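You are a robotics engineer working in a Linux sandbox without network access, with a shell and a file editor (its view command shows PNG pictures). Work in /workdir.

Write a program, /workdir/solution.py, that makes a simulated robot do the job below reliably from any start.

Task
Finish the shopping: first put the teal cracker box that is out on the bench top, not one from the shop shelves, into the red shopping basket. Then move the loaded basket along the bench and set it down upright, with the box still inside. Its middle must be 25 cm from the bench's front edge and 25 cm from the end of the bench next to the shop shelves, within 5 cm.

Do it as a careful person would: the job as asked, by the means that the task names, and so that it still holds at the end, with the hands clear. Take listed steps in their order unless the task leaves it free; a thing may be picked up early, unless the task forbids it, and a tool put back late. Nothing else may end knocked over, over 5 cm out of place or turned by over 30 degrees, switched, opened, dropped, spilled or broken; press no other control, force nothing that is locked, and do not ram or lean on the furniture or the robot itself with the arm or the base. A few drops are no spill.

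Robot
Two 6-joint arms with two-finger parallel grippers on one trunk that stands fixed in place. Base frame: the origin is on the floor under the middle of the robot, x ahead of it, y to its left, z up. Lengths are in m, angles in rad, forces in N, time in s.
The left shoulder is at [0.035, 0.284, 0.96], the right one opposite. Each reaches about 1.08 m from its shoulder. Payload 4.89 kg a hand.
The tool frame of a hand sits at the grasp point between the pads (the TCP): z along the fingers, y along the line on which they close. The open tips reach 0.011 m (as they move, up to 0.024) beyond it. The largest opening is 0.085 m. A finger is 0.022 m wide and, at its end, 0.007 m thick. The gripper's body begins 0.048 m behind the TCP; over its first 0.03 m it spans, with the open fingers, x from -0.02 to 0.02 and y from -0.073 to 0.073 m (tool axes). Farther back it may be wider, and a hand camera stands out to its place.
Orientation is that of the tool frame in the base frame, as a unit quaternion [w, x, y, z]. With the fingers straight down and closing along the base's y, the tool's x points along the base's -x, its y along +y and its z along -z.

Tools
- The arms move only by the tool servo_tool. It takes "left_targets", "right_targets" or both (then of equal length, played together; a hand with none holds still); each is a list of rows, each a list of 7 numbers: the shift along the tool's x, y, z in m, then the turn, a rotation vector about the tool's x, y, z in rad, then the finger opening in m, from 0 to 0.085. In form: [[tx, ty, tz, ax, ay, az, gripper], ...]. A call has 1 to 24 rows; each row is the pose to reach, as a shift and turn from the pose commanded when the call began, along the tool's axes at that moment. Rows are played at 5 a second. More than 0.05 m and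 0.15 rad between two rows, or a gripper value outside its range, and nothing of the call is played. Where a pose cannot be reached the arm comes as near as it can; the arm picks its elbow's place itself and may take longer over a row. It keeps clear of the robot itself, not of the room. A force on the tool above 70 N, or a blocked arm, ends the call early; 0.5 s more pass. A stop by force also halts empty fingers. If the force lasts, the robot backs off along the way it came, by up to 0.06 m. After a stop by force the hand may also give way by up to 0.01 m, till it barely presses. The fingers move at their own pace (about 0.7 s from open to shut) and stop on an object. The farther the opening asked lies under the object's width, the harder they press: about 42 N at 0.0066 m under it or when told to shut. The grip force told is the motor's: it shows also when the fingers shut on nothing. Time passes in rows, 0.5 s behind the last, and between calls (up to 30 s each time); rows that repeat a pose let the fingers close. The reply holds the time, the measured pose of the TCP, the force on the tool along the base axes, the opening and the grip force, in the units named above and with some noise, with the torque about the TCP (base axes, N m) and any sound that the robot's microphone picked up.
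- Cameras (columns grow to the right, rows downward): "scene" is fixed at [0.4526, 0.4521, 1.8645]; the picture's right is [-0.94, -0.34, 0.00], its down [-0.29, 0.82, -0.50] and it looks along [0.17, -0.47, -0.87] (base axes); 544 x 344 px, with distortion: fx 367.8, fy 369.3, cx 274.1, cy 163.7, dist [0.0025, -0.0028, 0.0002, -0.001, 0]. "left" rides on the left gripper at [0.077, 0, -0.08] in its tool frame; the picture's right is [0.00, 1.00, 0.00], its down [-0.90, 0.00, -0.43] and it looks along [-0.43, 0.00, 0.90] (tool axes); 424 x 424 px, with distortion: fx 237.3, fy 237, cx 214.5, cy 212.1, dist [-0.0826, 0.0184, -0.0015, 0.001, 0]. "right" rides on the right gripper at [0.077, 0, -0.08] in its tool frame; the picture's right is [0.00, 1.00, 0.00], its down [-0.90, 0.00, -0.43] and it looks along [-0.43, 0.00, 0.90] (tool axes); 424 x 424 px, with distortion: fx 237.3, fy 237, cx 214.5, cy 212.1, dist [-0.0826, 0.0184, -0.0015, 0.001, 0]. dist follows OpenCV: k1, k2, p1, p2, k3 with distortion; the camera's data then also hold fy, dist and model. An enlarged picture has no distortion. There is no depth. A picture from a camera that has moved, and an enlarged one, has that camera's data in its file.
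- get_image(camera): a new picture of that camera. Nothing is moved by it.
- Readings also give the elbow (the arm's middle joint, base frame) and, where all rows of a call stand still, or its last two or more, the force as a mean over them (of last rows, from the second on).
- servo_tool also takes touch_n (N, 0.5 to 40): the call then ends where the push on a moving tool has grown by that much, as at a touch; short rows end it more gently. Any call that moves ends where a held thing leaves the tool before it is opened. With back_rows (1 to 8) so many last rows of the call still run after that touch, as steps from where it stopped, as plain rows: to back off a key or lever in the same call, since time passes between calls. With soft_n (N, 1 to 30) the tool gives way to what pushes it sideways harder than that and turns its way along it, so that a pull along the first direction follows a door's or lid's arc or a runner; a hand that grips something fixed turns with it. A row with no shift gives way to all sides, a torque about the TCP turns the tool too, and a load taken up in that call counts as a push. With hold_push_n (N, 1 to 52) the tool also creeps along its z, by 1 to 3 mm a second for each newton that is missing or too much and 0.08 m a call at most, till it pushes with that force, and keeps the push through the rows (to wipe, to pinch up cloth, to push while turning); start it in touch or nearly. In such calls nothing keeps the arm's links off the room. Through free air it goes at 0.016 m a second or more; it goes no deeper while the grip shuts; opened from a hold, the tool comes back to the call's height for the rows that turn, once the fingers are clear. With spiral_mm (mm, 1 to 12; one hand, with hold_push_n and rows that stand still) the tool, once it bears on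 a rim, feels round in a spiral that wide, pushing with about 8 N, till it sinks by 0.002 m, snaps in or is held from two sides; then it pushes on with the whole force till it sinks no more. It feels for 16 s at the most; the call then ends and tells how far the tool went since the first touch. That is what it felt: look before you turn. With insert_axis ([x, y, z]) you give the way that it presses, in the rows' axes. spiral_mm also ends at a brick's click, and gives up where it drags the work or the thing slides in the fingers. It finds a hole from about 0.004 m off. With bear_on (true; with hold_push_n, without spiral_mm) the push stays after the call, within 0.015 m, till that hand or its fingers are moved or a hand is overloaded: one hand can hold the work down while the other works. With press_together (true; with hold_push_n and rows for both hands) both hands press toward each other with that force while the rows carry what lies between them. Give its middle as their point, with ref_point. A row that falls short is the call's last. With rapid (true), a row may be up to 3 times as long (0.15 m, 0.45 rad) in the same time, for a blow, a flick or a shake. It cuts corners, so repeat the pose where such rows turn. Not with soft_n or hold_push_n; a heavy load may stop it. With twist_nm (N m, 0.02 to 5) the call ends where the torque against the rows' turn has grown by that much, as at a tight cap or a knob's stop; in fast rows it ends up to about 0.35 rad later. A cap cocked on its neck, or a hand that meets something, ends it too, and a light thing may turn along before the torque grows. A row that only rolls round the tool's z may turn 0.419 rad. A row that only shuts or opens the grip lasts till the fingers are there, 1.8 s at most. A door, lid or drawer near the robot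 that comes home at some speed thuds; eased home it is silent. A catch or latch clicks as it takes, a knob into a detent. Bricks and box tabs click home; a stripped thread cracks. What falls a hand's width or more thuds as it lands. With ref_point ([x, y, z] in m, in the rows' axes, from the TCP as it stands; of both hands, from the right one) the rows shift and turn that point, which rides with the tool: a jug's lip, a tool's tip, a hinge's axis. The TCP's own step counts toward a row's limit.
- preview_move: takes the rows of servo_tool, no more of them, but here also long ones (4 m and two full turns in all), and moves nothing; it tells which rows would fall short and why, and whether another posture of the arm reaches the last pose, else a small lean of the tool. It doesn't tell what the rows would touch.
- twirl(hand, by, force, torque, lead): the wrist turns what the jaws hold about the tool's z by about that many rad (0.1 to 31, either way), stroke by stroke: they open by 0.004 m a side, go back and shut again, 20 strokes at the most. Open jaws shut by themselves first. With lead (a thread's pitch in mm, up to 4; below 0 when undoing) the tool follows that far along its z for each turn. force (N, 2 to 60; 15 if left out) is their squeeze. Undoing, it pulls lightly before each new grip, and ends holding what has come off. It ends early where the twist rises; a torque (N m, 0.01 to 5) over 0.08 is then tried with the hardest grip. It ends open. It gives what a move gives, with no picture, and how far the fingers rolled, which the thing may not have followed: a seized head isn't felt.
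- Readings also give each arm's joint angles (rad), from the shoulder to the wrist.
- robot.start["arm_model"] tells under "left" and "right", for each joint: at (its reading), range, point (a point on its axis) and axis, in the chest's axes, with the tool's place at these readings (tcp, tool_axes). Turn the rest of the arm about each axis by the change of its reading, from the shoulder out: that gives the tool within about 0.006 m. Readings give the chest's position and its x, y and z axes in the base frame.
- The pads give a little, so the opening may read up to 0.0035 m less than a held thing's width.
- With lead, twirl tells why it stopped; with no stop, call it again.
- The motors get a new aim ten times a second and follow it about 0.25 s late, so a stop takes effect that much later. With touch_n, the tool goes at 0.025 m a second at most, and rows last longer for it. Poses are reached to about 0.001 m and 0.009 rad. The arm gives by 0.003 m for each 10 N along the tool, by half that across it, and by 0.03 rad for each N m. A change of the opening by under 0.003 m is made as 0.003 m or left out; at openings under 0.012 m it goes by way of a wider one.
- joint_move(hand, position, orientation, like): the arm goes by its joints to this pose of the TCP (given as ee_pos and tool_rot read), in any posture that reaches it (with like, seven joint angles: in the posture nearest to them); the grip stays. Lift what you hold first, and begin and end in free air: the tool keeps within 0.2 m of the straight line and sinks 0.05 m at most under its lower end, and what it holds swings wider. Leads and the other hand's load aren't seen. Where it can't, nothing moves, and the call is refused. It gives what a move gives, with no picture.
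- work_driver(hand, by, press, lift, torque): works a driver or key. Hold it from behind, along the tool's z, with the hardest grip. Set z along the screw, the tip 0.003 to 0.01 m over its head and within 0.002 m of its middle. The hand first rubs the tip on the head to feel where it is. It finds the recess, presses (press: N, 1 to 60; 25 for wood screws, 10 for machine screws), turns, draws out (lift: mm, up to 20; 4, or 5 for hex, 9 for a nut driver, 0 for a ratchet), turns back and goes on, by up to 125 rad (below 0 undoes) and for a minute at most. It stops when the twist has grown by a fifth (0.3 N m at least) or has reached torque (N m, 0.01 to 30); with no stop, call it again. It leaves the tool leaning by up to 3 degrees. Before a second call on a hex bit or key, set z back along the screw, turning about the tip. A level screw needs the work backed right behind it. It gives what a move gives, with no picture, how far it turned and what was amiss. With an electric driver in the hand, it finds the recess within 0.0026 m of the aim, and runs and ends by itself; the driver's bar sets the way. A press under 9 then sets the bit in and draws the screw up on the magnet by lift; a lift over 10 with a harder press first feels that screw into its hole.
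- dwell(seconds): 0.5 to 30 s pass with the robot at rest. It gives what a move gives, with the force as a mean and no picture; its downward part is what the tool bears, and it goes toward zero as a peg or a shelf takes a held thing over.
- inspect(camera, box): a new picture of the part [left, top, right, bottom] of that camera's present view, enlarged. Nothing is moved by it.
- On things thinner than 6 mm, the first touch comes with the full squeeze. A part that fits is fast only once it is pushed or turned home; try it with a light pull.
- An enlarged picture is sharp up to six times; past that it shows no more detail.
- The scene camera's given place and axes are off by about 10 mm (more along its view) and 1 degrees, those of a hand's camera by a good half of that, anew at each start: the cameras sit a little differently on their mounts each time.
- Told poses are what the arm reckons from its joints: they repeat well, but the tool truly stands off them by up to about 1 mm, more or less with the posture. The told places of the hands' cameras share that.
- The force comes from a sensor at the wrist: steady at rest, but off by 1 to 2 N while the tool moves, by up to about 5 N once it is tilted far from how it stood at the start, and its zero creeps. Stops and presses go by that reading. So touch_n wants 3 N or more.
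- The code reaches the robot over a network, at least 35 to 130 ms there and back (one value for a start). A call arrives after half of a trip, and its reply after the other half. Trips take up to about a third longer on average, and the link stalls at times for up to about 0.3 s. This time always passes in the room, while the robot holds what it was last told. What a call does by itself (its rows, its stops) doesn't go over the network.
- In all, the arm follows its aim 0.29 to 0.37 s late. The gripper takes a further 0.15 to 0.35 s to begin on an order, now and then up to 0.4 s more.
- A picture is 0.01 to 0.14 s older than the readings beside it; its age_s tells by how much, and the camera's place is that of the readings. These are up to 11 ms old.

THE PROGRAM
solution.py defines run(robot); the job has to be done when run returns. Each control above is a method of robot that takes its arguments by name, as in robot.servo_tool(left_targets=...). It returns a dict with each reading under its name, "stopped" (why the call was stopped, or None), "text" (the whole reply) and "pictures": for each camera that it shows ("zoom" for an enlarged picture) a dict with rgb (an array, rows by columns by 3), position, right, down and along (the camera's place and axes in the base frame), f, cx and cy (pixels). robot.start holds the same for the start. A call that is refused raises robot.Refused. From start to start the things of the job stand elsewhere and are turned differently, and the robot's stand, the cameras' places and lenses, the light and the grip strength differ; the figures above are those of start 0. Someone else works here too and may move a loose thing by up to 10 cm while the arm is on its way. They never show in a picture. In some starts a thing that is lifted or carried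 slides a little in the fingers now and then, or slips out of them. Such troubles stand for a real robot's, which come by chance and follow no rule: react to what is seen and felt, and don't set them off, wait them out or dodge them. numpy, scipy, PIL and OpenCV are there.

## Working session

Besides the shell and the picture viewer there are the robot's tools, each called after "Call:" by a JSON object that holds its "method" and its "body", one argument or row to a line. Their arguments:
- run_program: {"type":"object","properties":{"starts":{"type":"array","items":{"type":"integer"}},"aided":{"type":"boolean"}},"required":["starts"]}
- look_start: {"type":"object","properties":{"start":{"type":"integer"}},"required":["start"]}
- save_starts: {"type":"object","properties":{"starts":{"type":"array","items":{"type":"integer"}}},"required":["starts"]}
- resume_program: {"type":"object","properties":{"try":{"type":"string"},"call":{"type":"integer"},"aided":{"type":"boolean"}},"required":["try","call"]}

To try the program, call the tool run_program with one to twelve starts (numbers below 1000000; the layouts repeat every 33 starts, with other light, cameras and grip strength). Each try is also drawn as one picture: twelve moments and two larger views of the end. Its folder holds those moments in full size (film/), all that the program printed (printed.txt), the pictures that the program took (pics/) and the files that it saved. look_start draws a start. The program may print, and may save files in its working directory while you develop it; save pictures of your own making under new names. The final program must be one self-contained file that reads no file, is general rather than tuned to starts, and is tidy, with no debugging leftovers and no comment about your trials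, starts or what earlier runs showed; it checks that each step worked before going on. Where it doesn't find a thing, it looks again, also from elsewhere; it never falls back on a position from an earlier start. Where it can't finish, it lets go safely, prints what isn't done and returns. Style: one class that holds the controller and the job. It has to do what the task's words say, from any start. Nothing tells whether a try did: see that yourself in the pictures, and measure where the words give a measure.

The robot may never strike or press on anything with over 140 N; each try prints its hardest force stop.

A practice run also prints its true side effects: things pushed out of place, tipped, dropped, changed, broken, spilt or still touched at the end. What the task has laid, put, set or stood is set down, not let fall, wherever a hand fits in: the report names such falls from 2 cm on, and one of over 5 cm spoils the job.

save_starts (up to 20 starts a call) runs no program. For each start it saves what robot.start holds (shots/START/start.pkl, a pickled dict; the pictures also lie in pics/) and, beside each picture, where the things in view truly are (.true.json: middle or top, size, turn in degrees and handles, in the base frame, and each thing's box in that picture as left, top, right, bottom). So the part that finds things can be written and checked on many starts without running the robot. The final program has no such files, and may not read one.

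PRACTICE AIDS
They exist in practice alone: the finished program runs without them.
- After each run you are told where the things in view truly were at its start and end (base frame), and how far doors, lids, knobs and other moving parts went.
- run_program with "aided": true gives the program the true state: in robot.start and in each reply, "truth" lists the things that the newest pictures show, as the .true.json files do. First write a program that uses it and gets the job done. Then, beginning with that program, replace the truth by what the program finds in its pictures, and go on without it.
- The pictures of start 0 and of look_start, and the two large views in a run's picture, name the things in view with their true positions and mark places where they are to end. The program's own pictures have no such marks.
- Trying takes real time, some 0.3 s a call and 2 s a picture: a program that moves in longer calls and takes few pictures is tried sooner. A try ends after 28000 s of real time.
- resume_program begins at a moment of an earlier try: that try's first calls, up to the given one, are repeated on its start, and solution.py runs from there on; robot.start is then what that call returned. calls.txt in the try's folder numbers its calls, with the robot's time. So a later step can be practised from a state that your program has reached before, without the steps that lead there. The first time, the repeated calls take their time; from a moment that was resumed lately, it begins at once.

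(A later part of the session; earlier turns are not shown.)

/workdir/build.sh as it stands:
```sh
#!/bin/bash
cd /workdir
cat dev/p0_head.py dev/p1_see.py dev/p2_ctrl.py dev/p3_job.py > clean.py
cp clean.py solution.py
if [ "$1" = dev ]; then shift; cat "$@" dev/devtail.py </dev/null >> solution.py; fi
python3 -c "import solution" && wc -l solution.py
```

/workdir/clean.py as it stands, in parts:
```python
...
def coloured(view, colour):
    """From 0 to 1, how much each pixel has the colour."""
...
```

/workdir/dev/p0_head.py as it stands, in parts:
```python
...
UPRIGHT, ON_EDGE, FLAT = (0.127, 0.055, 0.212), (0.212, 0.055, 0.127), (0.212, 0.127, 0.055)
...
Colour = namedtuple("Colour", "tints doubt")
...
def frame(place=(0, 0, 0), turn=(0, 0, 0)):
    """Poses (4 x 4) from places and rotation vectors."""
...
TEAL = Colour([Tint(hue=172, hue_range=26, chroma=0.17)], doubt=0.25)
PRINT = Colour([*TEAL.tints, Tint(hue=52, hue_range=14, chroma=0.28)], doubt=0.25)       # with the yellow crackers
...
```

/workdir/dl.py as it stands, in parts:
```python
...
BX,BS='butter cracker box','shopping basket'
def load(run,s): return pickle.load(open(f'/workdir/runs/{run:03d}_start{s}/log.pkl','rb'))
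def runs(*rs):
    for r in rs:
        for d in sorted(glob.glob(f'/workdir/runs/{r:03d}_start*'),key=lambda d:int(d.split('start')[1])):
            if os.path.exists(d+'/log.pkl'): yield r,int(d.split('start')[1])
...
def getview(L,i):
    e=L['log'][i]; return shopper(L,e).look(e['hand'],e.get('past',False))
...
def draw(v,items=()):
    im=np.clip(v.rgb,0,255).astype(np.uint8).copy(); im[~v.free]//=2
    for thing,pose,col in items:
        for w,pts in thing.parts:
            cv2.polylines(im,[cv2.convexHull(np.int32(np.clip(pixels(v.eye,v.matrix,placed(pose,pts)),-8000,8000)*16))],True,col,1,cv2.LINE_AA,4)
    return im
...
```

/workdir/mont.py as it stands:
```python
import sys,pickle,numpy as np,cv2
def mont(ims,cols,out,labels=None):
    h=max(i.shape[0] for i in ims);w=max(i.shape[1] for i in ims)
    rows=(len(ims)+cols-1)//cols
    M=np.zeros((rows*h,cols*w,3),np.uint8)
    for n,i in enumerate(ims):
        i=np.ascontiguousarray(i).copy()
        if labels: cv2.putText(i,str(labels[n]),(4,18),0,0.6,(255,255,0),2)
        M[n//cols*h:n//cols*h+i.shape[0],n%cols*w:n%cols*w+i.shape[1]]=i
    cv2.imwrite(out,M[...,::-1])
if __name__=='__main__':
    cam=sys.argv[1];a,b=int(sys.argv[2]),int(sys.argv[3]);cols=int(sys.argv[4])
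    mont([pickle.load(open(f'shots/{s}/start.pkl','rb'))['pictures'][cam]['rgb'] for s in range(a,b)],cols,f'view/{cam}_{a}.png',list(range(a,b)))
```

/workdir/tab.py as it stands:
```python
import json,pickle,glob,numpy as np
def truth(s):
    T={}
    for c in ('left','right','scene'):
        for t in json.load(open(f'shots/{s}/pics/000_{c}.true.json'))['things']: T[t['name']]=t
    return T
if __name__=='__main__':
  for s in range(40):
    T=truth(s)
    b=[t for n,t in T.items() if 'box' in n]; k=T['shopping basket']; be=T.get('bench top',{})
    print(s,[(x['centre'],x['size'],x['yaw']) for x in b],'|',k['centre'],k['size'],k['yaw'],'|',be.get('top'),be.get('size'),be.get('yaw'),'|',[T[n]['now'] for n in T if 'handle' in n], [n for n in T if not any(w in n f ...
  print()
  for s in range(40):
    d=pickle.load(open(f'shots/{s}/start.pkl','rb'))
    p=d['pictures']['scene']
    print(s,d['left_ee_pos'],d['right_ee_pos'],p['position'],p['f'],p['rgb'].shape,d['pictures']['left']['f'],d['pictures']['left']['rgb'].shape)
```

View /workdir/view/m.png

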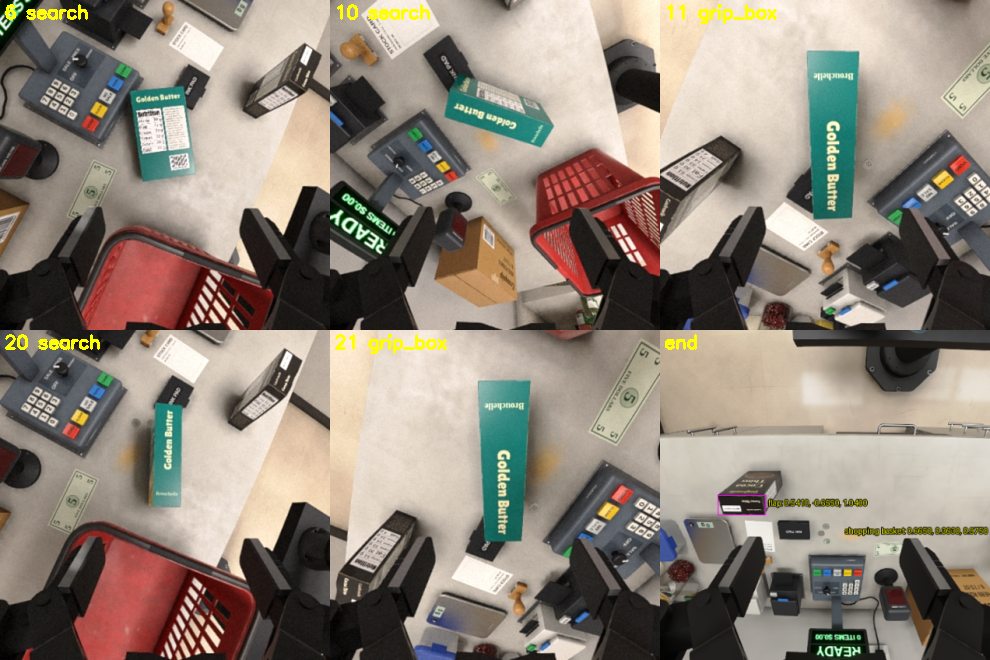

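```bash
cd /workdir && cat > ge.py <<'E'
from dl import *
for r,s in [(42,1039),(44,1039),(45,5004),(46,11),(47,1)]:
    L=load(r,s); C=L['calls']; print(r,s)
    for i,c in enumerate(C):
        q=c['reading']
        if c['name']!='servo_tool' or not ('bring_box' in c['by'] or 'grip_box' in c['by'] and 'set_fingers' in c['by']): continue
        w,x,y,z=q['right_tool_rot']; P=frame(q['right_ee_pos'],Rotation.from_quat([x,y,z,w]).as_rotvec())
        T=next((d['truth'][BX] for d in C[i+1:i+4] if d['name']=='get_image'),None)
        rel='' if T is None else f"box in tool {np.round((np.array(T['centre'])-P[:3,3])@P[:3,:3]*1e3)} z {T['centre'][2]} tilt {T.get('tilt')}"
        print(f"  {q['time']:6.1f} {'bring' if 'bring_box' in c['by'] else 'close'} rows {len(c['args']['right_targets']):2d} ask {c['args']['right_targets'][0][6]} w {q['right_gripper_width']} g {q['right_grasp_force']:4.1f} Fz {q['right_force'][2]:4.1f} lean {np.degrees(np.arccos(-P[2,2])):3.0f} z {P[2,3]:.3f}",rel,(q.get('stopped') or '')[:40])
E
python ge.py
```

```text
42 1039
   732.2 close rows  3 ask 0.049 w 0.0529 g 10.4 Fz  1.4 lean  15 z 0.965 box in tool [15.  0. 40.] z 0.923 tilt 90 
   734.5 close rows  3 ask 0.046 w 0.0514 g 17.8 Fz  1.5 lean  15 z 0.965 box in tool [15.  0. 40.] z 0.923 tilt 90 
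   739.1 bring rows 16 ask 0.046 w 0.0507 g 16.4 Fz -5.4 lean  15 z 1.013 box in tool [18.  1. 58.] z 0.952 tilt 89 
   802.2 close rows  3 ask 0.049 w 0.0525 g  9.8 Fz -1.3 lean  15 z 0.966 box in tool [15.  0. 40.] z 0.923 tilt 90 
   803.8 close rows  3 ask 0.046 w 0.0511 g 15.9 Fz  1.3 lean  15 z 0.966 box in tool [15.  0. 40.] z 0.923 tilt 90 
   805.2 close rows  3 ask 0.043 w 0.05 g 25.5 Fz  2.6 lean  15 z 0.966 box in tool [15.  0. 41.] z 0.923 tilt 90 
   807.4 bring rows  3 ask 0.043 w 0.0407 g  0.0 Fz -0.9 lean  15 z 1.016  stopped in row 3 (right hand): the held 
   864.4 close rows  3 ask 0.049 w 0.0525 g 10.8 Fz  1.8 lean  15 z 0.966 box in tool [17.  0. 40.] z 0.923 tilt 90 
   866.7 close rows  3 ask 0.046 w 0.0514 g 16.7 Fz  1.8 lean  15 z 0.966 box in tool [17.  0. 40.] z 0.923 tilt 90 
   868.7 bring rows  3 ask 0.046 w 0.0511 g 15.8 Fz -6.0 lean  15 z 1.015 box in tool [17.  2. 40.] z 0.972 tilt 89 
   874.8 bring rows 24 ask 0.046 w 0.0507 g 16.1 Fz -1.2 lean  15 z 1.005  
44 1039
   410.4 close rows  3 ask 0.049 w 0.0525 g 10.4 Fz  1.0 lean  15 z 0.965 box in tool [13.  1. 37.] z 0.926 tilt 89 
   412.2 close rows  3 ask 0.046 w 0.0507 g 18.5 Fz  2.3 lean  15 z 0.965 box in tool [13.  1. 37.] z 0.926 tilt 89 
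   415.9 bring rows 12 ask 0.046 w 0.0511 g 15.3 Fz -6.4 lean  15 z 1.014 box in tool [13.  0. 38.] z 0.974 tilt 89 
   417.9 bring rows 23 ask 0.046 w 0.0455 g  0.1 Fz -2.0 lean  15 z 1.086  stopped in row 5 (right hand): the held 
   470.3 close rows  3 ask 0.049 w 0.0525 g 10.0 Fz -0.9 lean  15 z 0.966 box in tool [16.  0. 40.] z 0.923 tilt 90 
   472.6 close rows  3 ask 0.046 w 0.0511 g 17.9 Fz  1.6 lean  15 z 0.966 box in tool [16.  0. 40.] z 0.923 tilt 90 
   474.5 bring rows  3 ask 0.046 w 0.0511 g 17.5 Fz -5.7 lean  15 z 1.015 box in tool [15. -0. 39.] z 0.973 tilt 89 
   480.7 bring rows 24 ask 0.046 w 0.0507 g 16.7 Fz -4.5 lean  15 z 1.004  
45 5004
   320.5 close rows  3 ask 0.049 w 0.0596 g 18.0 Fz  7.2 lean   0 z 0.961 box in tool [-3. -3. 27.] z 0.934 tilt 85 
   324.9 bring rows  7 ask 0.049 w 0.0532 g 12.4 Fz  0.5 lean   0 z 1.008 box in tool [-7. -2. 78.] z 0.93 tilt 93 
   380.2 close rows  3 ask 0.049 w 0.0528 g 12.1 Fz  2.2 lean   0 z 0.960 box in tool [ 1. -1. 36.] z 0.924 tilt 90 
   381.9 close rows  3 ask 0.046 w 0.0517 g 21.8 Fz  3.2 lean   0 z 0.960 box in tool [ 1. -1. 36.] z 0.924 tilt 90 
   383.8 bring rows  3 ask 0.046 w 0.0512 g 21.6 Fz -4.0 lean   0 z 1.008 box in tool [ 2. -0. 35.] z 0.973 tilt 90 
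   389.9 bring rows 24 ask 0.046 w 0.0508 g 16.1 Fz -3.2 lean   0 z 1.043  
   391.5 bring rows  4 ask 0.046 w 0.0508 g 16.5 Fz -3.5 lean   0 z 0.996  
46 11
   575.1 close rows  3 ask 0.049 w 0.0527 g  8.8 Fz  1.8 lean  15 z 0.967 box in tool [12. -0. 42.] z 0.923 tilt 90 
   576.6 close rows  3 ask 0.046 w 0.0515 g 14.6 Fz  3.3 lean  15 z 0.967 box in tool [12. -0. 42.] z 0.923 tilt 90 
   577.9 close rows  3 ask 0.043 w 0.0505 g 22.3 Fz  3.7 lean  15 z 0.967 box in tool [12. -0. 42.] z 0.923 tilt 90 
   583.8 bring rows 24 ask 0.043 w 0.0505 g 19.9 Fz -4.1 lean  15 z 1.016 box in tool [ 1. 30. 64.] z 0.955 tilt 88 
   587.3 bring rows 14 ask 0.043 w 0.0505 g 20.1 Fz -4.0 lean  15 z 1.016 box in tool [17. -1. 58.] z 0.955 tilt 88 
   646.0 close rows  3 ask 0.049 w 0.0524 g  8.8 Fz  2.2 lean  15 z 0.967 box in tool [15. -0. 41.] z 0.923 tilt 90 
   647.5 close rows  3 ask 0.046 w 0.0512 g 14.5 Fz  2.4 lean  15 z 0.967 box in tool [15. -0. 41.] z 0.923 tilt 90 
   648.8 close rows  3 ask 0.043 w 0.0499 g 22.8 Fz  4.0 lean  15 z 0.967 box in tool [14. -0. 42.] z 0.923 tilt 90 
   651.1 bring rows  3 ask 0.043 w 0.0505 g 20.0 Fz -4.5 lean  15 z 1.016 box in tool [15. -1. 47.] z 0.967 tilt 88 
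   657.2 bring rows 24 ask 0.043 w 0.0505 g 19.8 Fz -4.3 lean  15 z 1.008  
   658.1 bring rows  1 ask 0.043 w 0.0505 g 20.0 Fz -3.9 lean  15 z 1.006  
47 1
   261.8 close rows  3 ask 0.049 w 0.0524 g  9.3 Fz  3.0 lean  15 z 0.965 box in tool [-13.   1.  40.] z 0.923 tilt 90 
   263.3 close rows  3 ask 0.046 w 0.0512 g 17.1 Fz  3.4 lean  15 z 0.965 box in tool [-13.   1.  40.] z 0.923 tilt 90 
   266.8 bring rows 12 ask 0.046 w 0.0507 g 16.3 Fz -3.6 lean  15 z 1.014 box in tool [-13.   0.  39.] z 0.973 tilt 90 
   272.9 bring rows 24 ask 0.046 w 0.0507 g 16.2 Fz -3.7 lean  15 z 1.032  
   274.1 bring rows  3 ask 0.046 w 0.0507 g 16.6 Fz -2.7 lean  15 z 1.004  
```

```bash
cd /workdir && cat > tyel.py <<'E'
from dl import *
from multiprocessing import Pool
Y=Colour(PRINT.tints[1:],0.25)
def one(a):
    r,s=a; L=load(r,s); out=[]
    for e in L['log']: e.setdefault('size',UPRIGHT)
    for i,e in enumerate(L['log']):
        if e['tag'] not in('search','survey','grip_box'): continue
        try: v=getview(L,i)
        except Exception: continue
        y=coloured(v,Y); n,lab,st,_=cv2.connectedComponentsWithStats(np.uint8(y>0.3))
        near=cv2.dilate(np.uint8(cv2.morphologyEx(np.uint8(coloured(v,TEAL)>0.5),cv2.MORPH_OPEN,np.ones((3,3)))),np.ones((7,7)))>0
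        touch=set(np.unique(lab[near])); big=max([(st[k,4],k) for k in range(1,n) if k not in touch],default=(0,0))
        out.append((int(big[0]),r,s,i,e['hand'],e['tag']))
    return out
if __name__=='__main__':
    cv2.setNumThreads(1)
    with Pool(2) as p: R=sum(p.map(one,list(runs(9,10,12,13,17,19,23,25,26,27,30,31)),1),[])
    R.sort(reverse=True); A=np.array([x[0] for x in R]); print(len(R),'views',len({x[2] for x in R}),'starts; >150:',(A>150).mean(),'>500:',(A>500).mean(),'>2000:',(A>2000).mean())
    seen=set(); ims=[];lab=[]
    for x in R:
        if x[2] in seen: continue
        seen.add(x[2]); print(x); L=load(x[1],x[2])
        for e in L['log']: e.setdefault('size',UPRIGHT)
        v=getview(L,x[3]); im=draw(v); im[coloured(v,Y)>0.3]=(255,0,255); ims.append(cv2.resize(im,(300,300))); lab.append(x[2])
        if len(ims)==8: break
    mont(ims,4,'view/m.png',lab)
E
time OMP_NUM_THREADS=1 python tyel.py
```

```text
1637 views 65 starts; >150: 0.3769089798411729 >500: 0.007330482590103849 >2000: 0.0
(743, 31, 23, 34, 'right', 'search')
(733, 30, 2039, 17, 'right', 'grip_box')
(589, 27, 2024, 41, 'right', 'grip_box')
(585, 31, 17, 26, 'right', 'search')
(585, 31, 4, 19, 'right', 'search')
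(584, 17, 11, 34, 'right', 'search')
(550, 13, 52, 6, 'right', 'search')
(507, 27, 2044, 17, 'right', 'grip_box')
real	1m2.389s
user	1m48.304s
sys	0m12.276s
```

View /workdir/view/m.png

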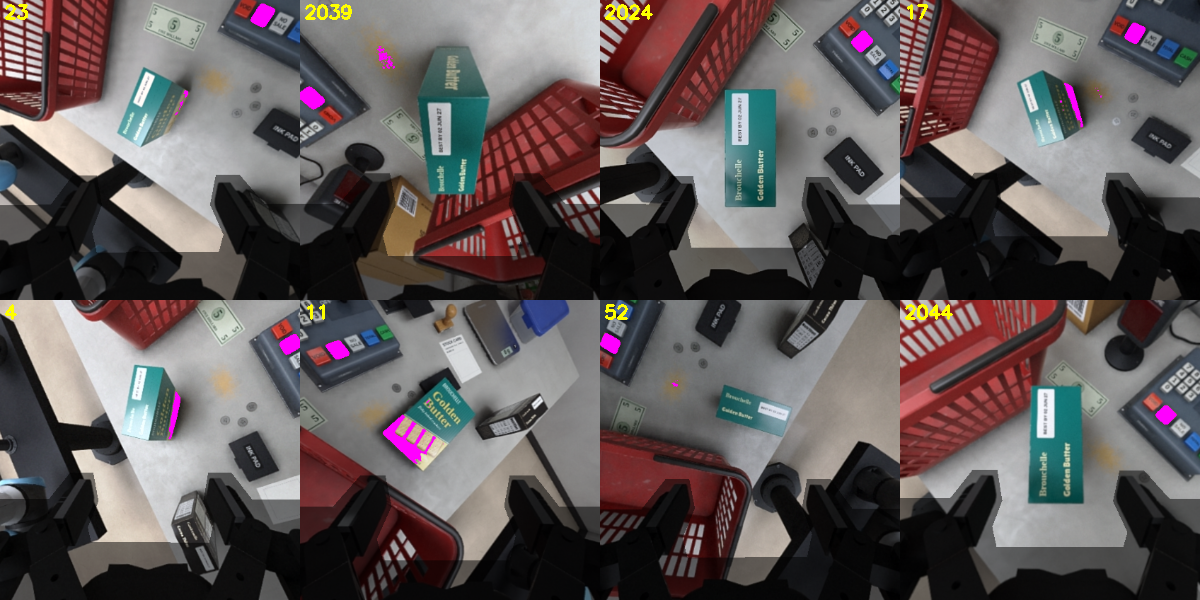

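```bash
cd /workdir && python mkflat.py 17 12 && ./build.sh dev hooks/resume.py
```

```text
154 369.0 s servo_tool
1194 solution.py
```

Call:
{"method": "resume_program", "body": {
  "try": "017_start12",
  "call": 154,
  "aided": true
}}

```text
start 12: the program ran to its end; ended at 609 s after 128 calls; force stops 0; side effects: none; picture: runs/048_start12/film.png
truly, at the start (base frame, m): butter cracker box middle [0.617, -0.461, 0.966], turned -120.0 degrees; shopping basket middle [0.571, 0.027, 0.975], turned -81.0 degrees; bench top top [0.811, -0.325, 0.86], turned -90.0 degrees; shopping basket right handle middle [0.598, -0.133, 1.094], turned to 90.0 degrees (shut 90.0, open -12.0); shopping basket left handle middle [0.546, 0.187, 1.094], turned to 90.0 degrees (shut 90.0, open -12.0)
truly, at the end (base frame, m): butter cracker box middle [0.667, 0.401, 0.927], turned -177.0 degrees; shopping basket middle [0.663, 0.401, 0.975], turned -81.0 degrees; bench top top [0.811, -0.325, 0.86], turned -90.0 degrees; flap middle [0.541, -0.605, 1.04], turned to -0.0 degrees (shut 0.0, open 170.0); shopping basket left handle middle [0.638, 0.561, 1.094], turned to 90.0 degrees (shut 90.0, open -12.0); shopping basket right handle middle [0.691, 0.242, 1.094], turned to 90.0 degrees (shut 90.0, open -12.0); cocoa cookie box middle [0.541, -0.605, 0.95], turned -90.0 degrees
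truly, parts that move: shopping basket right handle turns from 90 (shut) to -12 (open) degrees: 90 at the start, 90 to 90 on the way, 90 at the end; shopping basket left handle turns from 90 (shut) to -12 (open) degrees: 90 at the start, 90 to 90 on the way, 90 at the end; flap turns from 0 (shut) to 170 (open) degrees: -0 at the start, -0 to -0 on the way, -0 at the end; ink pad lid turns from 0 (shut) to 180 (open) degrees: -0 at the start, -0 to -0 on the way, -0 at the end; cash key slides from 0 (shut) to 3 (open) mm: -0 at the start, -0 to -0 on the way, -0 at the end; total key slides from 0 (shut) to 3 (open) mm: -0 at the start, -0 to -0 on the way, -0 at the end; no sale key slides from 0 (shut) to 3 (open) mm: -0 at the start, -0 to -0 on the way, -0 at the end; clear key slides from 0 (shut) to 3 (open) mm: -0 at the start, -0 to -0 on the way, -0 at the end
Done: the box is in the basket, which stands 0.2 cm from its mark.
```

```bash
cd /workdir && python mkflat.py 19 1051 && ./build.sh dev hooks/resume.py
```

```text
81 200.9 s servo_tool
1194 solution.py
```

Call:
{"method": "resume_program", "body": {
  "try": "019_start1051",
  "call": 81,
  "aided": true
}}

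```text
start 1051: the program ran to its end; ended at 506 s after 154 calls; force stops 0; side effects: none; picture: runs/049_start1051/film.png
truly, at the start (base frame, m): butter cracker box middle [0.664, -0.289, 0.966], turned 80.0 degrees; shopping basket middle [0.794, 0.064, 0.975], turned 78.0 degrees
truly, at the end (base frame, m): butter cracker box middle [0.761, 0.386, 0.927], turned -48.0 degrees; shopping basket middle [0.76, 0.39, 0.975], turned 77.0 degrees; bench top top [0.911, -0.325, 0.86], turned -90.0 degrees; flap middle [0.641, -0.605, 1.04], turned to -0.0 degrees (shut 0.0, open 170.0); shopping basket left handle middle [0.722, 0.232, 1.094], turned to 90.0 degrees (shut 90.0, open -12.0)
truly, parts that move: flap turns from 0 (shut) to 170 (open) degrees: -0 at the start, -0 to -0 on the way, -0 at the end; shopping basket right handle turns from 90 (shut) to -12 (open) degrees: 90 at the start, 90 to 90 on the way, 90 at the end; shopping basket left handle turns from 90 (shut) to -12 (open) degrees: 90 at the start, 90 to 90 on the way, 90 at the end; void key slides from 0 (shut) to 3 (open) mm: -0 at the start, -0 to -0 on the way, -0 at the end; clear key slides from 0 (shut) to 3 (open) mm: -0 at the start, -0 to -0 on the way, -0 at the end; no sale key slides from 0 (shut) to 3 (open) mm: -0 at the start, -0 to -0 on the way, -0 at the end; ink pad lid turns from 0 (shut) to 180 (open) degrees: -0 at the start, -0 to -0 on the way, -0 at the end; total key slides from 0 (shut) to 3 (open) mm: -0 at the start, -0 to -0 on the way, -0 at the end
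Done: the box is in the basket, which stands 0.6 cm from its mark.
```

```bash
cd /workdir && ./build.sh && diff old/solution_033.py solution.py; awk 'length>120{print FILENAME": "FNR}' solution.py; python -m pyflakes solution.py 2>&1 | head
```

```text
1118 solution.py
19a20,21
> ROLL = np.radians(np.arange(0, 71, 5))  # a flat box is rolled up through these angles, under an easing press in N
> ROLL_PRESS = np.interp(ROLL, np.radians([10, 35, 70]), [21, 10, 6])
40a43
>     [(0.26, -3, 0), (1, -1.13, 0.06)],              # the ink pad and the stamp
50a54
> SHUT_TIP = 0.024                        # the shut fingers end this far beyond the grasp point
63c67,68
< Colour = namedtuple("Colour", "hue hue_range chroma doubt")
---
> Tint = namedtuple("Tint", "hue hue_range chroma")
> Colour = namedtuple("Colour", "tints doubt")
169a175,186
> def rolling(box, out, turn, lean):
>     """Poses of shut fingertips that straddle a long top edge of the flat box while it rolls up about the edge below.
> 
>     The hand leans outward with the box as far as `lean`; its camera is turned from outward by `turn`.
>     """
>     face, back = (np.outer(np.sin(a), out) + np.outer(np.cos(a), UP) for a in (ROLL, np.minimum(ROLL, lean)))
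>     pivot = box[:3, 3] + (FLAT[1] * out - FLAT[2] * UP) / 2
>     half_tip = 0.007 + 0.004 * abs(np.cos(turn))
>     tips = pivot + FLAT[2] * face + np.cross(0.013 * face - half_tip * back, np.cross(UP, out))
>     return aimed(tips + SHUT_TIP * back, -back, out) @ frame(turn=turn * UP)
> 
> 
183,185c200,203
< TEAL = Colour(hue=172, hue_range=26, chroma=0.17, doubt=0.25)
< RED = Colour(hue=-2, hue_range=18, chroma=0.3, doubt=0.4)
< BOXES = [Shape(TEAL, size, BENCH_Z + size[2] / 2, [(1, CUBE * size)]) for size in (UPRIGHT, ON_EDGE, FLAT)]
---
> TEAL = Colour([Tint(hue=172, hue_range=26, chroma=0.17)], doubt=0.25)
> PRINT = Colour([*TEAL.tints, Tint(hue=52, hue_range=14, chroma=0.28)], doubt=0.25)       # with the yellow crackers
> RED = Colour([Tint(hue=-2, hue_range=18, chroma=0.3)], doubt=0.4)
> BOXES = [Shape(PRINT, size, BENCH_Z + size[2] / 2, [(1, CUBE * size)]) for size in (UPRIGHT, ON_EDGE, FLAT)]
348,349c366,367
<     off_hue = np.abs((hue - colour.hue + 180) % 360 - 180)
<     return np.clip((colour.hue_range - off_hue) / 6, 0, 1) * np.clip(2 * chroma / colour.chroma - 1.5, 0, 1) * view.free
---
>     return view.free * sum(np.clip((tint.hue_range - np.abs((hue - tint.hue + 180) % 360 - 180)) / 6, 0, 1)
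>                            * np.clip(2 * chroma / tint.chroma - 1.5, 0, 1) for tint in colour.tints)
435c453,454
<     return sighting is not None and sighting.seen > seen and sighting.match > 0.42 and sighting.spill < 0.08
---
>     return (sighting is not None and sighting.seen > seen and sighting.spill < 0.08
>             and sighting.match > (0.32 if sighting.shape.size == FLAT else 0.42))       # the box's back is half white
668c687
<     def strain(self, hand, paths, held_basket=None):
---
>     def strain(self, hand, paths, basket=None, finger_slack=0.008):
672,673c691,692
<         gaps = self.clearance(middles, radii, held_basket)
<         gaps[..., -FINGER_BALLS:] += 0.008 if held_basket is None else np.inf
---
>         gaps = self.clearance(middles, radii, basket)
>         gaps[..., -FINGER_BALLS:] += finger_slack
785a805,819
>     def plan_rolling(self):
>         """A hand, a side with room to which it rolls the flat box up, and its way."""
>         stances = np.radians([(0, 25), (0, 15), (0, 5), (90, 25), (-90, 25), (90, 15), (-90, 15), (180, 25)])
>         least, best = np.inf, None
>         for hand, out, (turn, lean) in product(HANDS, (self.box[:3, 1], -self.box[:3, 1]), stances):
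>             way = rolling(self.box, out, turn, lean)
>             away = frame(0.02 * out) @ way[-1]
>             cost = self.strain(hand, np.array([standoff(way[0]), *way, away, standoff(away)]), finger_slack=0.045)[0]
>             cost += 0.2 * abs(turn) - lean
>             if cost < least and away[0, 3] > self.corner[0] + 0.04 and self.furniture_gaps(away[:3, 3]) > 0:
>                 least, best = cost, (hand, out, way)
>         if best is None:
>             raise Trouble("the box lies flat, and there is no room to roll it up")
>         return best
> 
842c876
<                 cost, (middles, radii) = self.strain(hand, baskets @ grips[:, :, None] @ backs, baskets)
---
>                 cost, (middles, radii) = self.strain(hand, baskets @ grips[:, :, None] @ backs, baskets, np.inf)
983a1018,1039
>     def roll_box_up(self, hand, out, way):
>         """Press on an edge of the flat box and draw it outward and down, till the box stands on its narrow side."""
>         self.park()
>         self.opening[hand] = 0.0
>         self.travel({hand: standoff(way[0])})
>         self.reach_for({hand: raised(way[0], 0.03)})
>         zero = np.array(self.reading[hand + "_force"])
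>         while self.reading[hand + "_force"][2] - zero[2] < ROLL_PRESS[0] - 2:
>             if self.aim[hand][2, 3] < way[0, 2, 3] - 0.03:
>                 raise Trouble("the fingers missed the edge of the box")
>             self.line({hand: raised(self.aim[hand], -0.003)})
>         shift = (self.aim[hand] - way[0])[:3, 3]
>         for pose, angle, press in zip(way[1:], ROLL, ROLL_PRESS[1:]):
>             face = np.sin(angle) * out + np.cos(angle) * UP
>             shift += face * np.clip((dot(self.reading[hand + "_force"] - zero, face) - press) / 1800, -0.003, 0.004)
>             self.line({hand: frame(shift) @ pose})
>         self.line({hand: frame(0.02 * out + 0.01 * UP) @ self.aim[hand]}, 0.006)
>         self.let_go()
>         self.find_things()
>         if self.box_shape.size == FLAT:
>             raise Trouble("the box still lies flat")
> 
987c1043
<             raise Trouble("the box lies flat and is too wide for the fingers")
---
>             self.roll_box_up(*self.plan_rolling())
python3.13: No module named pyflakes
```

```bash
cd /workdir && wc -l solution.py && md5sum solution.py && cat solution.py | sed -n 1,420p
```

```text
1118 solution.py
fc62f4437be99e6fa58ad9d32982a13b  solution.py
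"""Put the teal cracker box into the red basket, then carry the basket to the end of the bench."""
from collections import Counter, namedtuple
from copy import copy
from itertools import combinations, product

import cv2
import numpy as np
from scipy.ndimage import gaussian_filter1d, map_coordinates, maximum_filter1d, uniform_filter, uniform_filter1d
from scipy.optimize import minimize
from scipy.spatial.transform import Rotation

HANDS = ("left", "right")
OTHER = {"left": "right", "right": "left"}
AHEAD, LEFT, UP = np.eye(3)

# The things of the job, in metres. A thing's frame has x along its length and z upward.
BENCH_Z = 0.86
UPRIGHT, ON_EDGE, FLAT = (0.127, 0.055, 0.212), (0.212, 0.055, 0.127), (0.212, 0.127, 0.055)
BOX_GRIP = 16                           # N; much more would crush the box
ROLL = np.radians(np.arange(0, 71, 5))  # a flat box is rolled up through these angles, under an easing press in N
ROLL_PRESS = np.interp(ROLL, np.radians([10, 35, 70]), [21, 10, 6])
BOX_SHARE = 0.37                        # of the loaded basket's weight
BASKET_HEIGHT = 0.23
BASKET_FLOOR = 0.004
RIM = np.array([0.215, 0.150])          # half sizes of the rim's outside
RIM_MIDDLE = RIM - 0.0065
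RIM_CORNER = 0.045
FOOT = np.array([0.172, 0.107])         # half sizes of the basket's underside
WALL_LEAN = np.radians(8)
HANDLE_TOP = BASKET_HEIGHT + 0.010      # the handles lie folded on the rim
BASKET_LIFT = 0.022                     # things are carried low, so that they have not far to fall
BOX_LIFT = 0.05
LOW_LIFT = 0.035                        # from this height a hand feels its way down
RIM_GAP = 0.045                         # the box keeps this far from the rim as it goes up and over
GOAL = np.array([0.25, -0.25, 0])       # from the bench's front corner at the shelves
GOAL_TOLERANCE = 0.025
ROUNDS = 24
PATIENCE = 4                            # the job is given up when any other setback has come this often

# Blocks that the arms keep out of (least and greatest x, y, z), measured from that corner.
FURNITURE = np.array([
    [(0, -3, -1), (1, 0, 0.04)],                    # the bench and the small things on it
    [(0.26, -3, 0), (1, -1.13, 0.06)],              # the ink pad and the stamp
    [(0.43, -3, 0), (1, -0.85, 0.10)],              # the till's keys
    [(0.48, -3, 0), (1, -0.42, 0.20)],              # the scanner and the carton
    [(0.52, -3, 0), (1, -0.72, 0.40)],              # the till's display
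    [(0.09, -3, 0), (0.17, -1.195, 0.185)],         # other goods
    [(0.27, 0.135, -1), (3, 3, 2)]])                # the shelves

# The hand.
OPEN = 0.085
NARROW = 0.07                           # for the box between the basket's walls
RIM_OPEN = 0.058
SHUT_TIP = 0.024                        # the shut fingers end this far beyond the grasp point
HOVER = 0.09                            # a hand waits this far back from a grip
CAMERA = np.array([[0, -0.9024, -0.4309, 0.0768], [1, 0, 0, 0], [0, -0.4309, 0.9024, -0.0803], [0, 0, 0, 1]])
NEAREST = 0.01                          # a camera shows nothing nearer
HAND_BALLS = np.array([                 # x, y, z, radius in the tool frame
    [0, 0, -0.26, 0.05], [0, 0, -0.19, 0.046], [0, 0, -0.145, 0.042], [0, 0, -0.11, 0.04],
    [0.05, 0, -0.098, 0.014], [0.082, 0, -0.088, 0.028],
    [0, 0.052, -0.068, 0.022], [0, -0.052, -0.068, 0.022],
    [0, 0.05, -0.03, 0.016], [0, -0.05, -0.03, 0.016], [0, 0.046, 0, 0.014], [0, -0.046, 0, 0.014]])
FINGER_BALLS = 6

Limb = namedtuple("Limb", "base upper fore offset wrist hand limits")
View = namedtuple("View", "rgb eye matrix free")
Tint = namedtuple("Tint", "hue hue_range chroma")
Colour = namedtuple("Colour", "tints doubt")
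Shape = namedtuple("Shape", "colour size height parts")
Sighting = namedtuple("Sighting", "shape pose seen match spill")


class Trouble(Exception):
    """A step did not work."""


class Slip(Trouble):
    """The load slid in the fingers or out of them; such a step is always worth another try."""


# ---------------------------------------------------------------- geometry

def unit(v):
    return v / np.linalg.norm(v, axis=-1, keepdims=True)


def dot(a, b):
    return np.sum(a * b, axis=-1)


def frame(place=(0, 0, 0), turn=(0, 0, 0)):
    """Poses (4 x 4) from places and rotation vectors."""
    place, turn = np.broadcast_arrays(np.asarray(place, float), np.asarray(turn, float))
    pose = np.tile(np.eye(4), place.shape[:-1] + (1, 1))
    pose[..., :3, :3] = Rotation.from_rotvec(turn.reshape(-1, 3).copy()).as_matrix().reshape(turn.shape + (3,))
    pose[..., :3, 3] = place
    return pose


def aimed(place, z, x):
    """Poses with the given z axis and the x axis nearest to the given one."""
    place, z, x = np.broadcast_arrays(np.asarray(place, float), unit(z), x)
    x = unit(x - z * dot(x, z)[..., None])
    pose = frame(place)
    pose[..., :3, :3] = np.stack([x, np.cross(z, x), z], axis=-1)
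    return pose


def level(x, y, z, yaw):
    return frame(np.stack(np.broadcast_arrays(x, y, z), axis=-1), np.multiply.outer(yaw, UP))


def yaw_of(pose):
    return np.arctan2(pose[..., 1, 0], pose[..., 0, 0])


def placed(pose, points):
    return points @ np.swapaxes(pose[..., :3, :3], -1, -2) + pose[..., None, :3, 3]


def raised(pose, height):
    return frame(UP * height) @ pose


def offset_to(start, end):
    """Shift and rotation vector, in the axes of start, that lead to end."""
    step = np.linalg.inv(start) @ end
    return step[..., :3, 3], Rotation.from_matrix(step[..., :3, :3]).as_rotvec()


def apart(a, b):
    return [np.linalg.norm(part) for part in offset_to(a, b)]


def eased(rows):
    """Shares of a way for rows that begin and end gently; the longest is 1.5 times the mean."""
    t = np.arange(1, rows + 1) / rows
    return t * t * (3 - 2 * t)


def grid(*axes):
    return [g.ravel() for g in np.meshgrid(*axes, indexing="ij")]


def ring(half, corner, height, steps=5):
    """Points round a level rectangle with rounded corners."""
    points = []
    for k, signs in enumerate([(1, 1), (-1, 1), (-1, -1), (1, -1)]):
        for a in (k + np.linspace(0, 1, steps)) * np.pi / 2:
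            points.append([*((half - corner) * signs + corner * np.array([np.cos(a), np.sin(a)])), height])
    return np.array(points)


def rim_distance(points):
    """Signed level distance from the middle of the rim, for points in the basket's frame."""
    over = np.abs(points[..., :2]) - (RIM_MIDDLE - RIM_CORNER)
    return np.linalg.norm(np.maximum(over, 0), axis=-1) + np.minimum(over.max(axis=-1), 0) - RIM_CORNER


def wall_distance(points):
    """The same from the basket's leaning wall, at the height of each point."""
    return rim_distance(points) + np.tan(WALL_LEAN) * np.maximum(BASKET_HEIGHT - points[..., 2], 0)


def pinch(top, down, along, lean, room):
    """Grips on an edge at `top`, leaning along it (above 0 the camera is uppermost).

    The edge comes no farther into the hand than `room` behind the grasp point.
    """
    cos, sin = np.cos(lean)[..., None], np.sin(lean)[..., None]
    depth = room * cos - 0.02 * np.abs(sin)
    return aimed(top + depth * down, cos * down + sin * along, cos * along - sin * down)


def rolling(box, out, turn, lean):
    """Poses of shut fingertips that straddle a long top edge of the flat box while it rolls up about the edge below.

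    The hand leans outward with the box as far as `lean`; its camera is turned from outward by `turn`.
    """
    face, back = (np.outer(np.sin(a), out) + np.outer(np.cos(a), UP) for a in (ROLL, np.minimum(ROLL, lean)))
    pivot = box[:3, 3] + (FLAT[1] * out - FLAT[2] * UP) / 2
    half_tip = 0.007 + 0.004 * abs(np.cos(turn))
    tips = pivot + FLAT[2] * face + np.cross(0.013 * face - half_tip * back, np.cross(UP, out))
    return aimed(tips + SHUT_TIP * back, -back, out) @ frame(turn=turn * UP)


def standoff(grip):
    """Where a hand waits before and after a grip: back along its fingers, and above the basket."""
    pose = grip @ frame(-HOVER * UP)
    pose[..., 2, 3] = np.maximum(pose[..., 2, 3], BENCH_Z + HANDLE_TOP + 0.035)
    return pose


def downward(x, y):
    return aimed([x, y, BENCH_Z + 0.47], -UP, -AHEAD)


CUBE = np.array(list(product((-0.5, 0.5), repeat=3)))
GIRTH = np.array(list(product(np.linspace(-0.5, 0.5, 7), (-0.5, 0, 0.5), [-0.3])))       # a level cut through a box
TEAL = Colour([Tint(hue=172, hue_range=26, chroma=0.17)], doubt=0.25)
PRINT = Colour([*TEAL.tints, Tint(hue=52, hue_range=14, chroma=0.28)], doubt=0.25)       # with the yellow crackers
RED = Colour([Tint(hue=-2, hue_range=18, chroma=0.3)], doubt=0.4)
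BOXES = [Shape(PRINT, size, BENCH_Z + size[2] / 2, [(1, CUBE * size)]) for size in (UPRIGHT, ON_EDGE, FLAT)]
BASKET = Shape(RED, (*(2 * RIM), BASKET_HEIGHT), BENCH_Z, [
    (1, np.vstack([ring(RIM, RIM_CORNER, BASKET_HEIGHT), ring(RIM, RIM_CORNER, BASKET_HEIGHT - 0.02),
                   ring(FOOT, 0.025, 0.002)])),
    (-2, ring(RIM - 0.001, RIM_CORNER, BASKET_HEIGHT + 0.004)),         # the dark handles lie between these two
    (2, ring(RIM - 0.011, RIM_CORNER - 0.01, BASKET_HEIGHT + 0.004))])
PARKED = {"left": downward(0.42, 0.42), "right": downward(0.42, -0.45)}


# ---------------------------------------------------------------- kinematics

def limb_from(model, chest):
    """Link lengths and joint limits of an arm with three parallel joints."""
    points, across = np.array(model["point"]) + chest, unit(np.array(model["axis"][1]))

    def length(v):
        return np.linalg.norm(v - across * dot(v, across))

    return Limb(base=points[0], upper=length(points[3] - points[1]), fore=length(points[4] - points[3]),
                offset=dot(points[5] - points[0], across), wrist=abs(dot(points[6] - points[5], model["axis"][5])),
                hand=dot(np.array(model["tcp"]) + chest - points[5], np.array(model["tool_axes"][2])),
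                limits=np.array([[-1.4, 1.4], model["range"][1], model["range"][3], [-0.1, 3.4], [-1.15, 1.15],
                                 np.array(model["range"][6]) * 0.985]))


def joints_for(limb, pose):
    """Elbow-up joint angles (heading, shoulder, elbow, pitch, swing, roll) and the reach to spare."""
    x, z = pose[..., :3, 0], pose[..., :3, 2]
    centre = pose[..., :3, 3] - limb.hand * z - limb.base
    radius = np.maximum(np.hypot(centre[..., 0], centre[..., 1]), abs(limb.offset))
    heading = np.arctan2(centre[..., 1], centre[..., 0]) - np.arcsin(limb.offset / radius)
    forward = np.stack([np.cos(heading), np.sin(heading), 0 * heading], axis=-1)
    across = np.cross(UP, forward)
    tilt = np.arctan2(-dot(z, forward), -z[..., 2])
    link = np.cos(tilt)[..., None] * forward - np.sin(tilt)[..., None] * UP
    wrist = centre - limb.wrist * link
    out, high = dot(wrist, forward), wrist[..., 2]
    span = np.hypot(out, high)
    elbow = np.arccos(np.clip((span**2 - limb.upper**2 - limb.fore**2) / (2 * limb.upper * limb.fore), -1, 1))
    shoulder = np.arctan2(out, high) - np.arctan2(limb.fore * np.sin(elbow), limb.upper + limb.fore * np.cos(elbow))
    joints = np.stack([heading, shoulder, elbow, shoulder + elbow - tilt, np.arcsin(np.clip(dot(z, across), -1, 1)),
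                       np.arctan2(-dot(x, np.cross(z, link)), -dot(x, link))], axis=-1)
    allowed = np.all((joints >= limb.limits[:, 0]) & (joints <= limb.limits[:, 1]), axis=-1)
    return joints, np.where(allowed, limb.upper + limb.fore - span, -1.0)


def arm_at(limb, joints):
    """The tool's pose, and balls (middles, radii) that cover the arm from the shoulder to the fingers."""
    heading, shoulder, elbow, pitch, swing, roll = np.moveaxis(joints, -1, 0)[..., None]
    forward = np.cos(heading) * AHEAD + np.sin(heading) * LEFT
    across = np.cross(UP, forward)

    def leaning(angle):
        return np.sin(angle) * forward + np.cos(angle) * UP

    tilt = shoulder + elbow - pitch
    upper, fore, link = limb.upper * leaning(shoulder), limb.fore * leaning(shoulder + elbow), leaning(tilt + np.pi / 2)
    side, wrist = limb.offset * across, limb.base + upper + fore
    z = np.sin(swing) * across - np.cos(swing) * leaning(tilt)
    pose = aimed(wrist + side + limb.wrist * link + limb.hand * z, z,
                 -np.cos(roll) * link - np.sin(roll) * np.cross(z, link))
    balls = [(limb.base + side + t * upper, 0.07) for t in (0.5, 0.75, 1.0)]
    balls += [(limb.base + upper + t * fore, 0.05) for t in np.linspace(0, 0.85, 7)]
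    balls += [(wrist + t * side, 0.05) for t in (-0.12, 0.45)]
    balls += [(wrist + side + t * link, 0.05) for t in (-0.02, 0.04)]
    middles = np.concatenate([np.stack([b[0] for b in balls], axis=-2), placed(pose, HAND_BALLS[:, :3])], axis=-2)
    return pose, middles, np.concatenate([[b[1] for b in balls], HAND_BALLS[:, 3]])


def gap_between(first, second):
    """Least gap between two sets of balls."""
    (a, a_radii), (b, b_radii) = first, second
    gaps = np.linalg.norm(a[..., :, None, :] - b[..., None, :, :], axis=-1) - a_radii[:, None] - b_radii
    return gaps.min(axis=(-1, -2))


# ---------------------------------------------------------------- seeing

def undistorted(picture):
    matrix = np.array([[picture["f"], 0, picture["cx"]], [0, picture["fy"], picture["cy"]], [0, 0, 1]])
    return cv2.undistort(picture["rgb"], matrix, np.array(picture["dist"])), matrix


def pixels(eye, matrix, points):
    """Where points appear in the picture of a camera with the pose `eye`."""
    seen = (points - eye[..., None, :3, 3]) @ eye[..., :3, :3]
    return (seen[..., :2] / np.maximum(seen[..., 2:], NEAREST)) @ matrix[:2, :2] + matrix[:2, 2]


def sampled(image, at):
    return map_coordinates(image, [at[..., 1], at[..., 0]], order=1, mode="nearest")


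def camera_mount(pictures, opening):
    """The hand camera's pose in the tool frame, from where the edges of the open fingers appear."""
    images = [undistorted(picture) for picture in pictures]
    matrix = images[0][1]
    light = cv2.GaussianBlur(np.max([rgb.max(axis=2) for rgb, _ in images], axis=0).astype(np.float32), (0, 0), 0.8)
    light = np.log(np.minimum(light, 125) + 15)
    edge, way = [], []
    for side in (1, -1):
        inner, outer = side * opening / 2, side * (opening / 2 + 0.007)
        chain = np.array([[0.011, outer, 0.002], [0.011, outer, 0.011], [0.011, inner, 0.011],
                          [-0.011, inner, 0.011], [-0.011, inner, -0.02]])
        for a, b, count in zip(chain, chain[1:], (3, 4, 8, 12)):
            edge += [a + (b - a) * t for t in (np.arange(count) + 0.5) / count]
            way += [side * (b - a)] * count
    edge = np.array(edge)
    along = pixels(CAMERA, matrix, edge + 0.01 * np.array(way)) - pixels(CAMERA, matrix, edge)
    outward = unit(along[:, ::-1] * [-1, 1])
    mount = CAMERA
    for span, count, reach in ((0.024, 25, 3.5), (0.003, 13, 1.5), (0.0006, 7, 1.2)):
        mounts = frame(np.stack(grid(*[np.linspace(-span, span, count)] * 3), axis=-1)) @ mount
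        at = pixels(mounts, matrix, edge)
        contrast = sampled(light, at + reach * outward) - sampled(light, at - reach * outward)
        mount = mounts[np.argmax(contrast.sum(axis=-1))]
    return mount


def outline(view, points):
    """Mask of the convex outline of points, as far as it lies before the camera."""
    mask = np.zeros(view.free.shape, np.uint8)
    depth = (points - view.eye[:3, 3]) @ view.eye[:3, 2] - NEAREST
    front = depth > 0
    if not front.any():
        return mask
    if not front.all():
        shares = depth[front, None] / (depth[front, None] - depth[~front])
        cuts = points[front, None] + shares[..., None] * (points[~front] - points[front, None])
        points = np.vstack([points[front], *cuts])
    corners = np.int32(np.rint(16 * pixels(view.eye, view.matrix, points)))
    return cv2.fillConvexPoly(mask, cv2.convexHull(corners), 1, cv2.LINE_8, 4)


def view_from(picture, mount, blockers):
    """A picture without distortion or colour cast. `blockers` are sets of points round what hides the scene."""
    rgb, matrix = undistorted(picture)
    eye = frame(picture["position"])
    eye[:3, :3] = np.column_stack([picture["right"], picture["down"], picture["along"]])
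    view = View(rgb.astype(np.float32), eye @ np.linalg.inv(CAMERA) @ mount, matrix, np.ones(rgb.shape[:2], bool))
    for points in blockers:
        view.free[outline(view, points) > 0] = False
    bright, dim = view.rgb.max(axis=2), view.rgb.min(axis=2)
    grey = view.rgb[(dim > 0.72 * bright) & (dim > 70) & (bright < 250)]
    if len(grey) > 1000:
        view.rgb[:] /= np.median(grey / grey.mean(axis=1, keepdims=True), axis=0)
    return view


def finger_parts(opening):
    """Corners of blocks that cover the fingers and the palm, in the tool frame."""
    pad = opening / 2
    blocks = [((-0.013, 0.013), (pad - 0.002, pad + 0.014), (-0.025, 0.013 + 0.16 * (OPEN - opening))),
              ((-0.022, 0.022), (pad / 2 + 0.012, pad / 2 + 0.055), (-0.06, -0.024 + 0.16 * (OPEN - opening))),
              ((-0.03, 0.02), (0, 0.04), (-0.06, -0.045))]
    return [np.array(list(product(*block))) * [1, side, 1] for block in blocks for side in (1, -1)]


def coloured(view, colour):
    """From 0 to 1, how much each pixel has the colour."""
    rgb = cv2.GaussianBlur(view.rgb, (0, 0), 0.7)
    hue, _, value = cv2.split(cv2.cvtColor(rgb, cv2.COLOR_RGB2HSV))
    chroma = (value - rgb.min(axis=2)) / (value + 20)
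    return view.free * sum(np.clip((tint.hue_range - np.abs((hue - tint.hue + 180) % 360 - 180)) / 6, 0, 1)
                           * np.clip(2 * chroma / tint.chroma - 1.5, 0, 1) for tint in colour.tints)


def overlap(first, second, colour):
    """From 0 to 1, how well two views agree on where the colour is."""
    masks = np.array([coloured(first, colour), coloured(second, colour)])
    return masks.min(axis=0).sum() / (masks.max(axis=0).sum() + 1)


def fit(views, shape, guesses):
    """The level pose, near one of the guesses, whose outline best covers the shape's colour; and its score."""
    evidence = [np.float32((coloured(view, shape.colour) - shape.colour.doubt) * view.free) for view in views]

    def moved(pose, change):
        return frame([change[0], change[1], 0]) @ pose @ frame(turn=UP * change[2] * 2 / shape.size[0])

    def loss(change, start, parts):
        pose = moved(start, change)
        return -sum(weight * cv2.sumElems(cv2.copyTo(image, outline(view, placed(pose, points))))[0]
                    for view, image in zip(views, evidence) for weight, points in parts)

    def improved(starts, step, parts):
        options = dict(initial_simplex=step * np.eye(4, 3, -1), xatol=abs(step) / 20, fatol=np.inf, maxfev=120)
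        found = [minimize(loss, np.zeros(3), (start, parts), "Nelder-Mead", options=options) for start in starts]
        best = np.argmin([result.fun for result in found])
        return moved(starts[best], found[best].x), -found[best].fun

    rough = improved(guesses, 0.03, shape.parts[:1])[0]
    again = improved([rough], -0.02, shape.parts[:1])[0]
    pose = improved([guesses[0], rough, again], 0.01, shape.parts)[0]
    return improved([pose], -0.005, shape.parts)


def guesses_from(views, shape, bench_end):
    """Poses on the bench that put the shape on the largest patches of its colour."""
    middle = BENCH_Z + shape.size[2] / 2
    spots = []
    for view in views:
        mask = cv2.morphologyEx(np.uint8(coloured(view, shape.colour) > 0.5), cv2.MORPH_CLOSE, np.ones((7, 7)))
        _, _, stats, centres = cv2.connectedComponentsWithStats(mask)
        for area, centre in zip(stats[1:, cv2.CC_STAT_AREA], centres[1:]):
            ray = view.eye[:3, :3] @ np.linalg.solve(view.matrix, [*centre, 1])
            x, y, _ = view.eye[:3, 3] + ray * (middle - view.eye[2, 3]) / min(ray[2], -0.1)
            if area > 150 and y < bench_end:
                spots.append((area, x, y))
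    return [level(x, y, shape.height, yaw) for _, x, y in sorted(spots, reverse=True)[:2]
            for yaw in np.radians([0, 45, 90, 135])]


def agreement(views, shape, pose):
    """Shares of the shape's outline that are in view and that have its colour, and of that colour close outside."""
    whole, seen, inside, around, outside = np.full(5, 1e-6)
    for view in views:
        colour, points = coloured(view, shape.colour), placed(pose, shape.parts[0][1])
```

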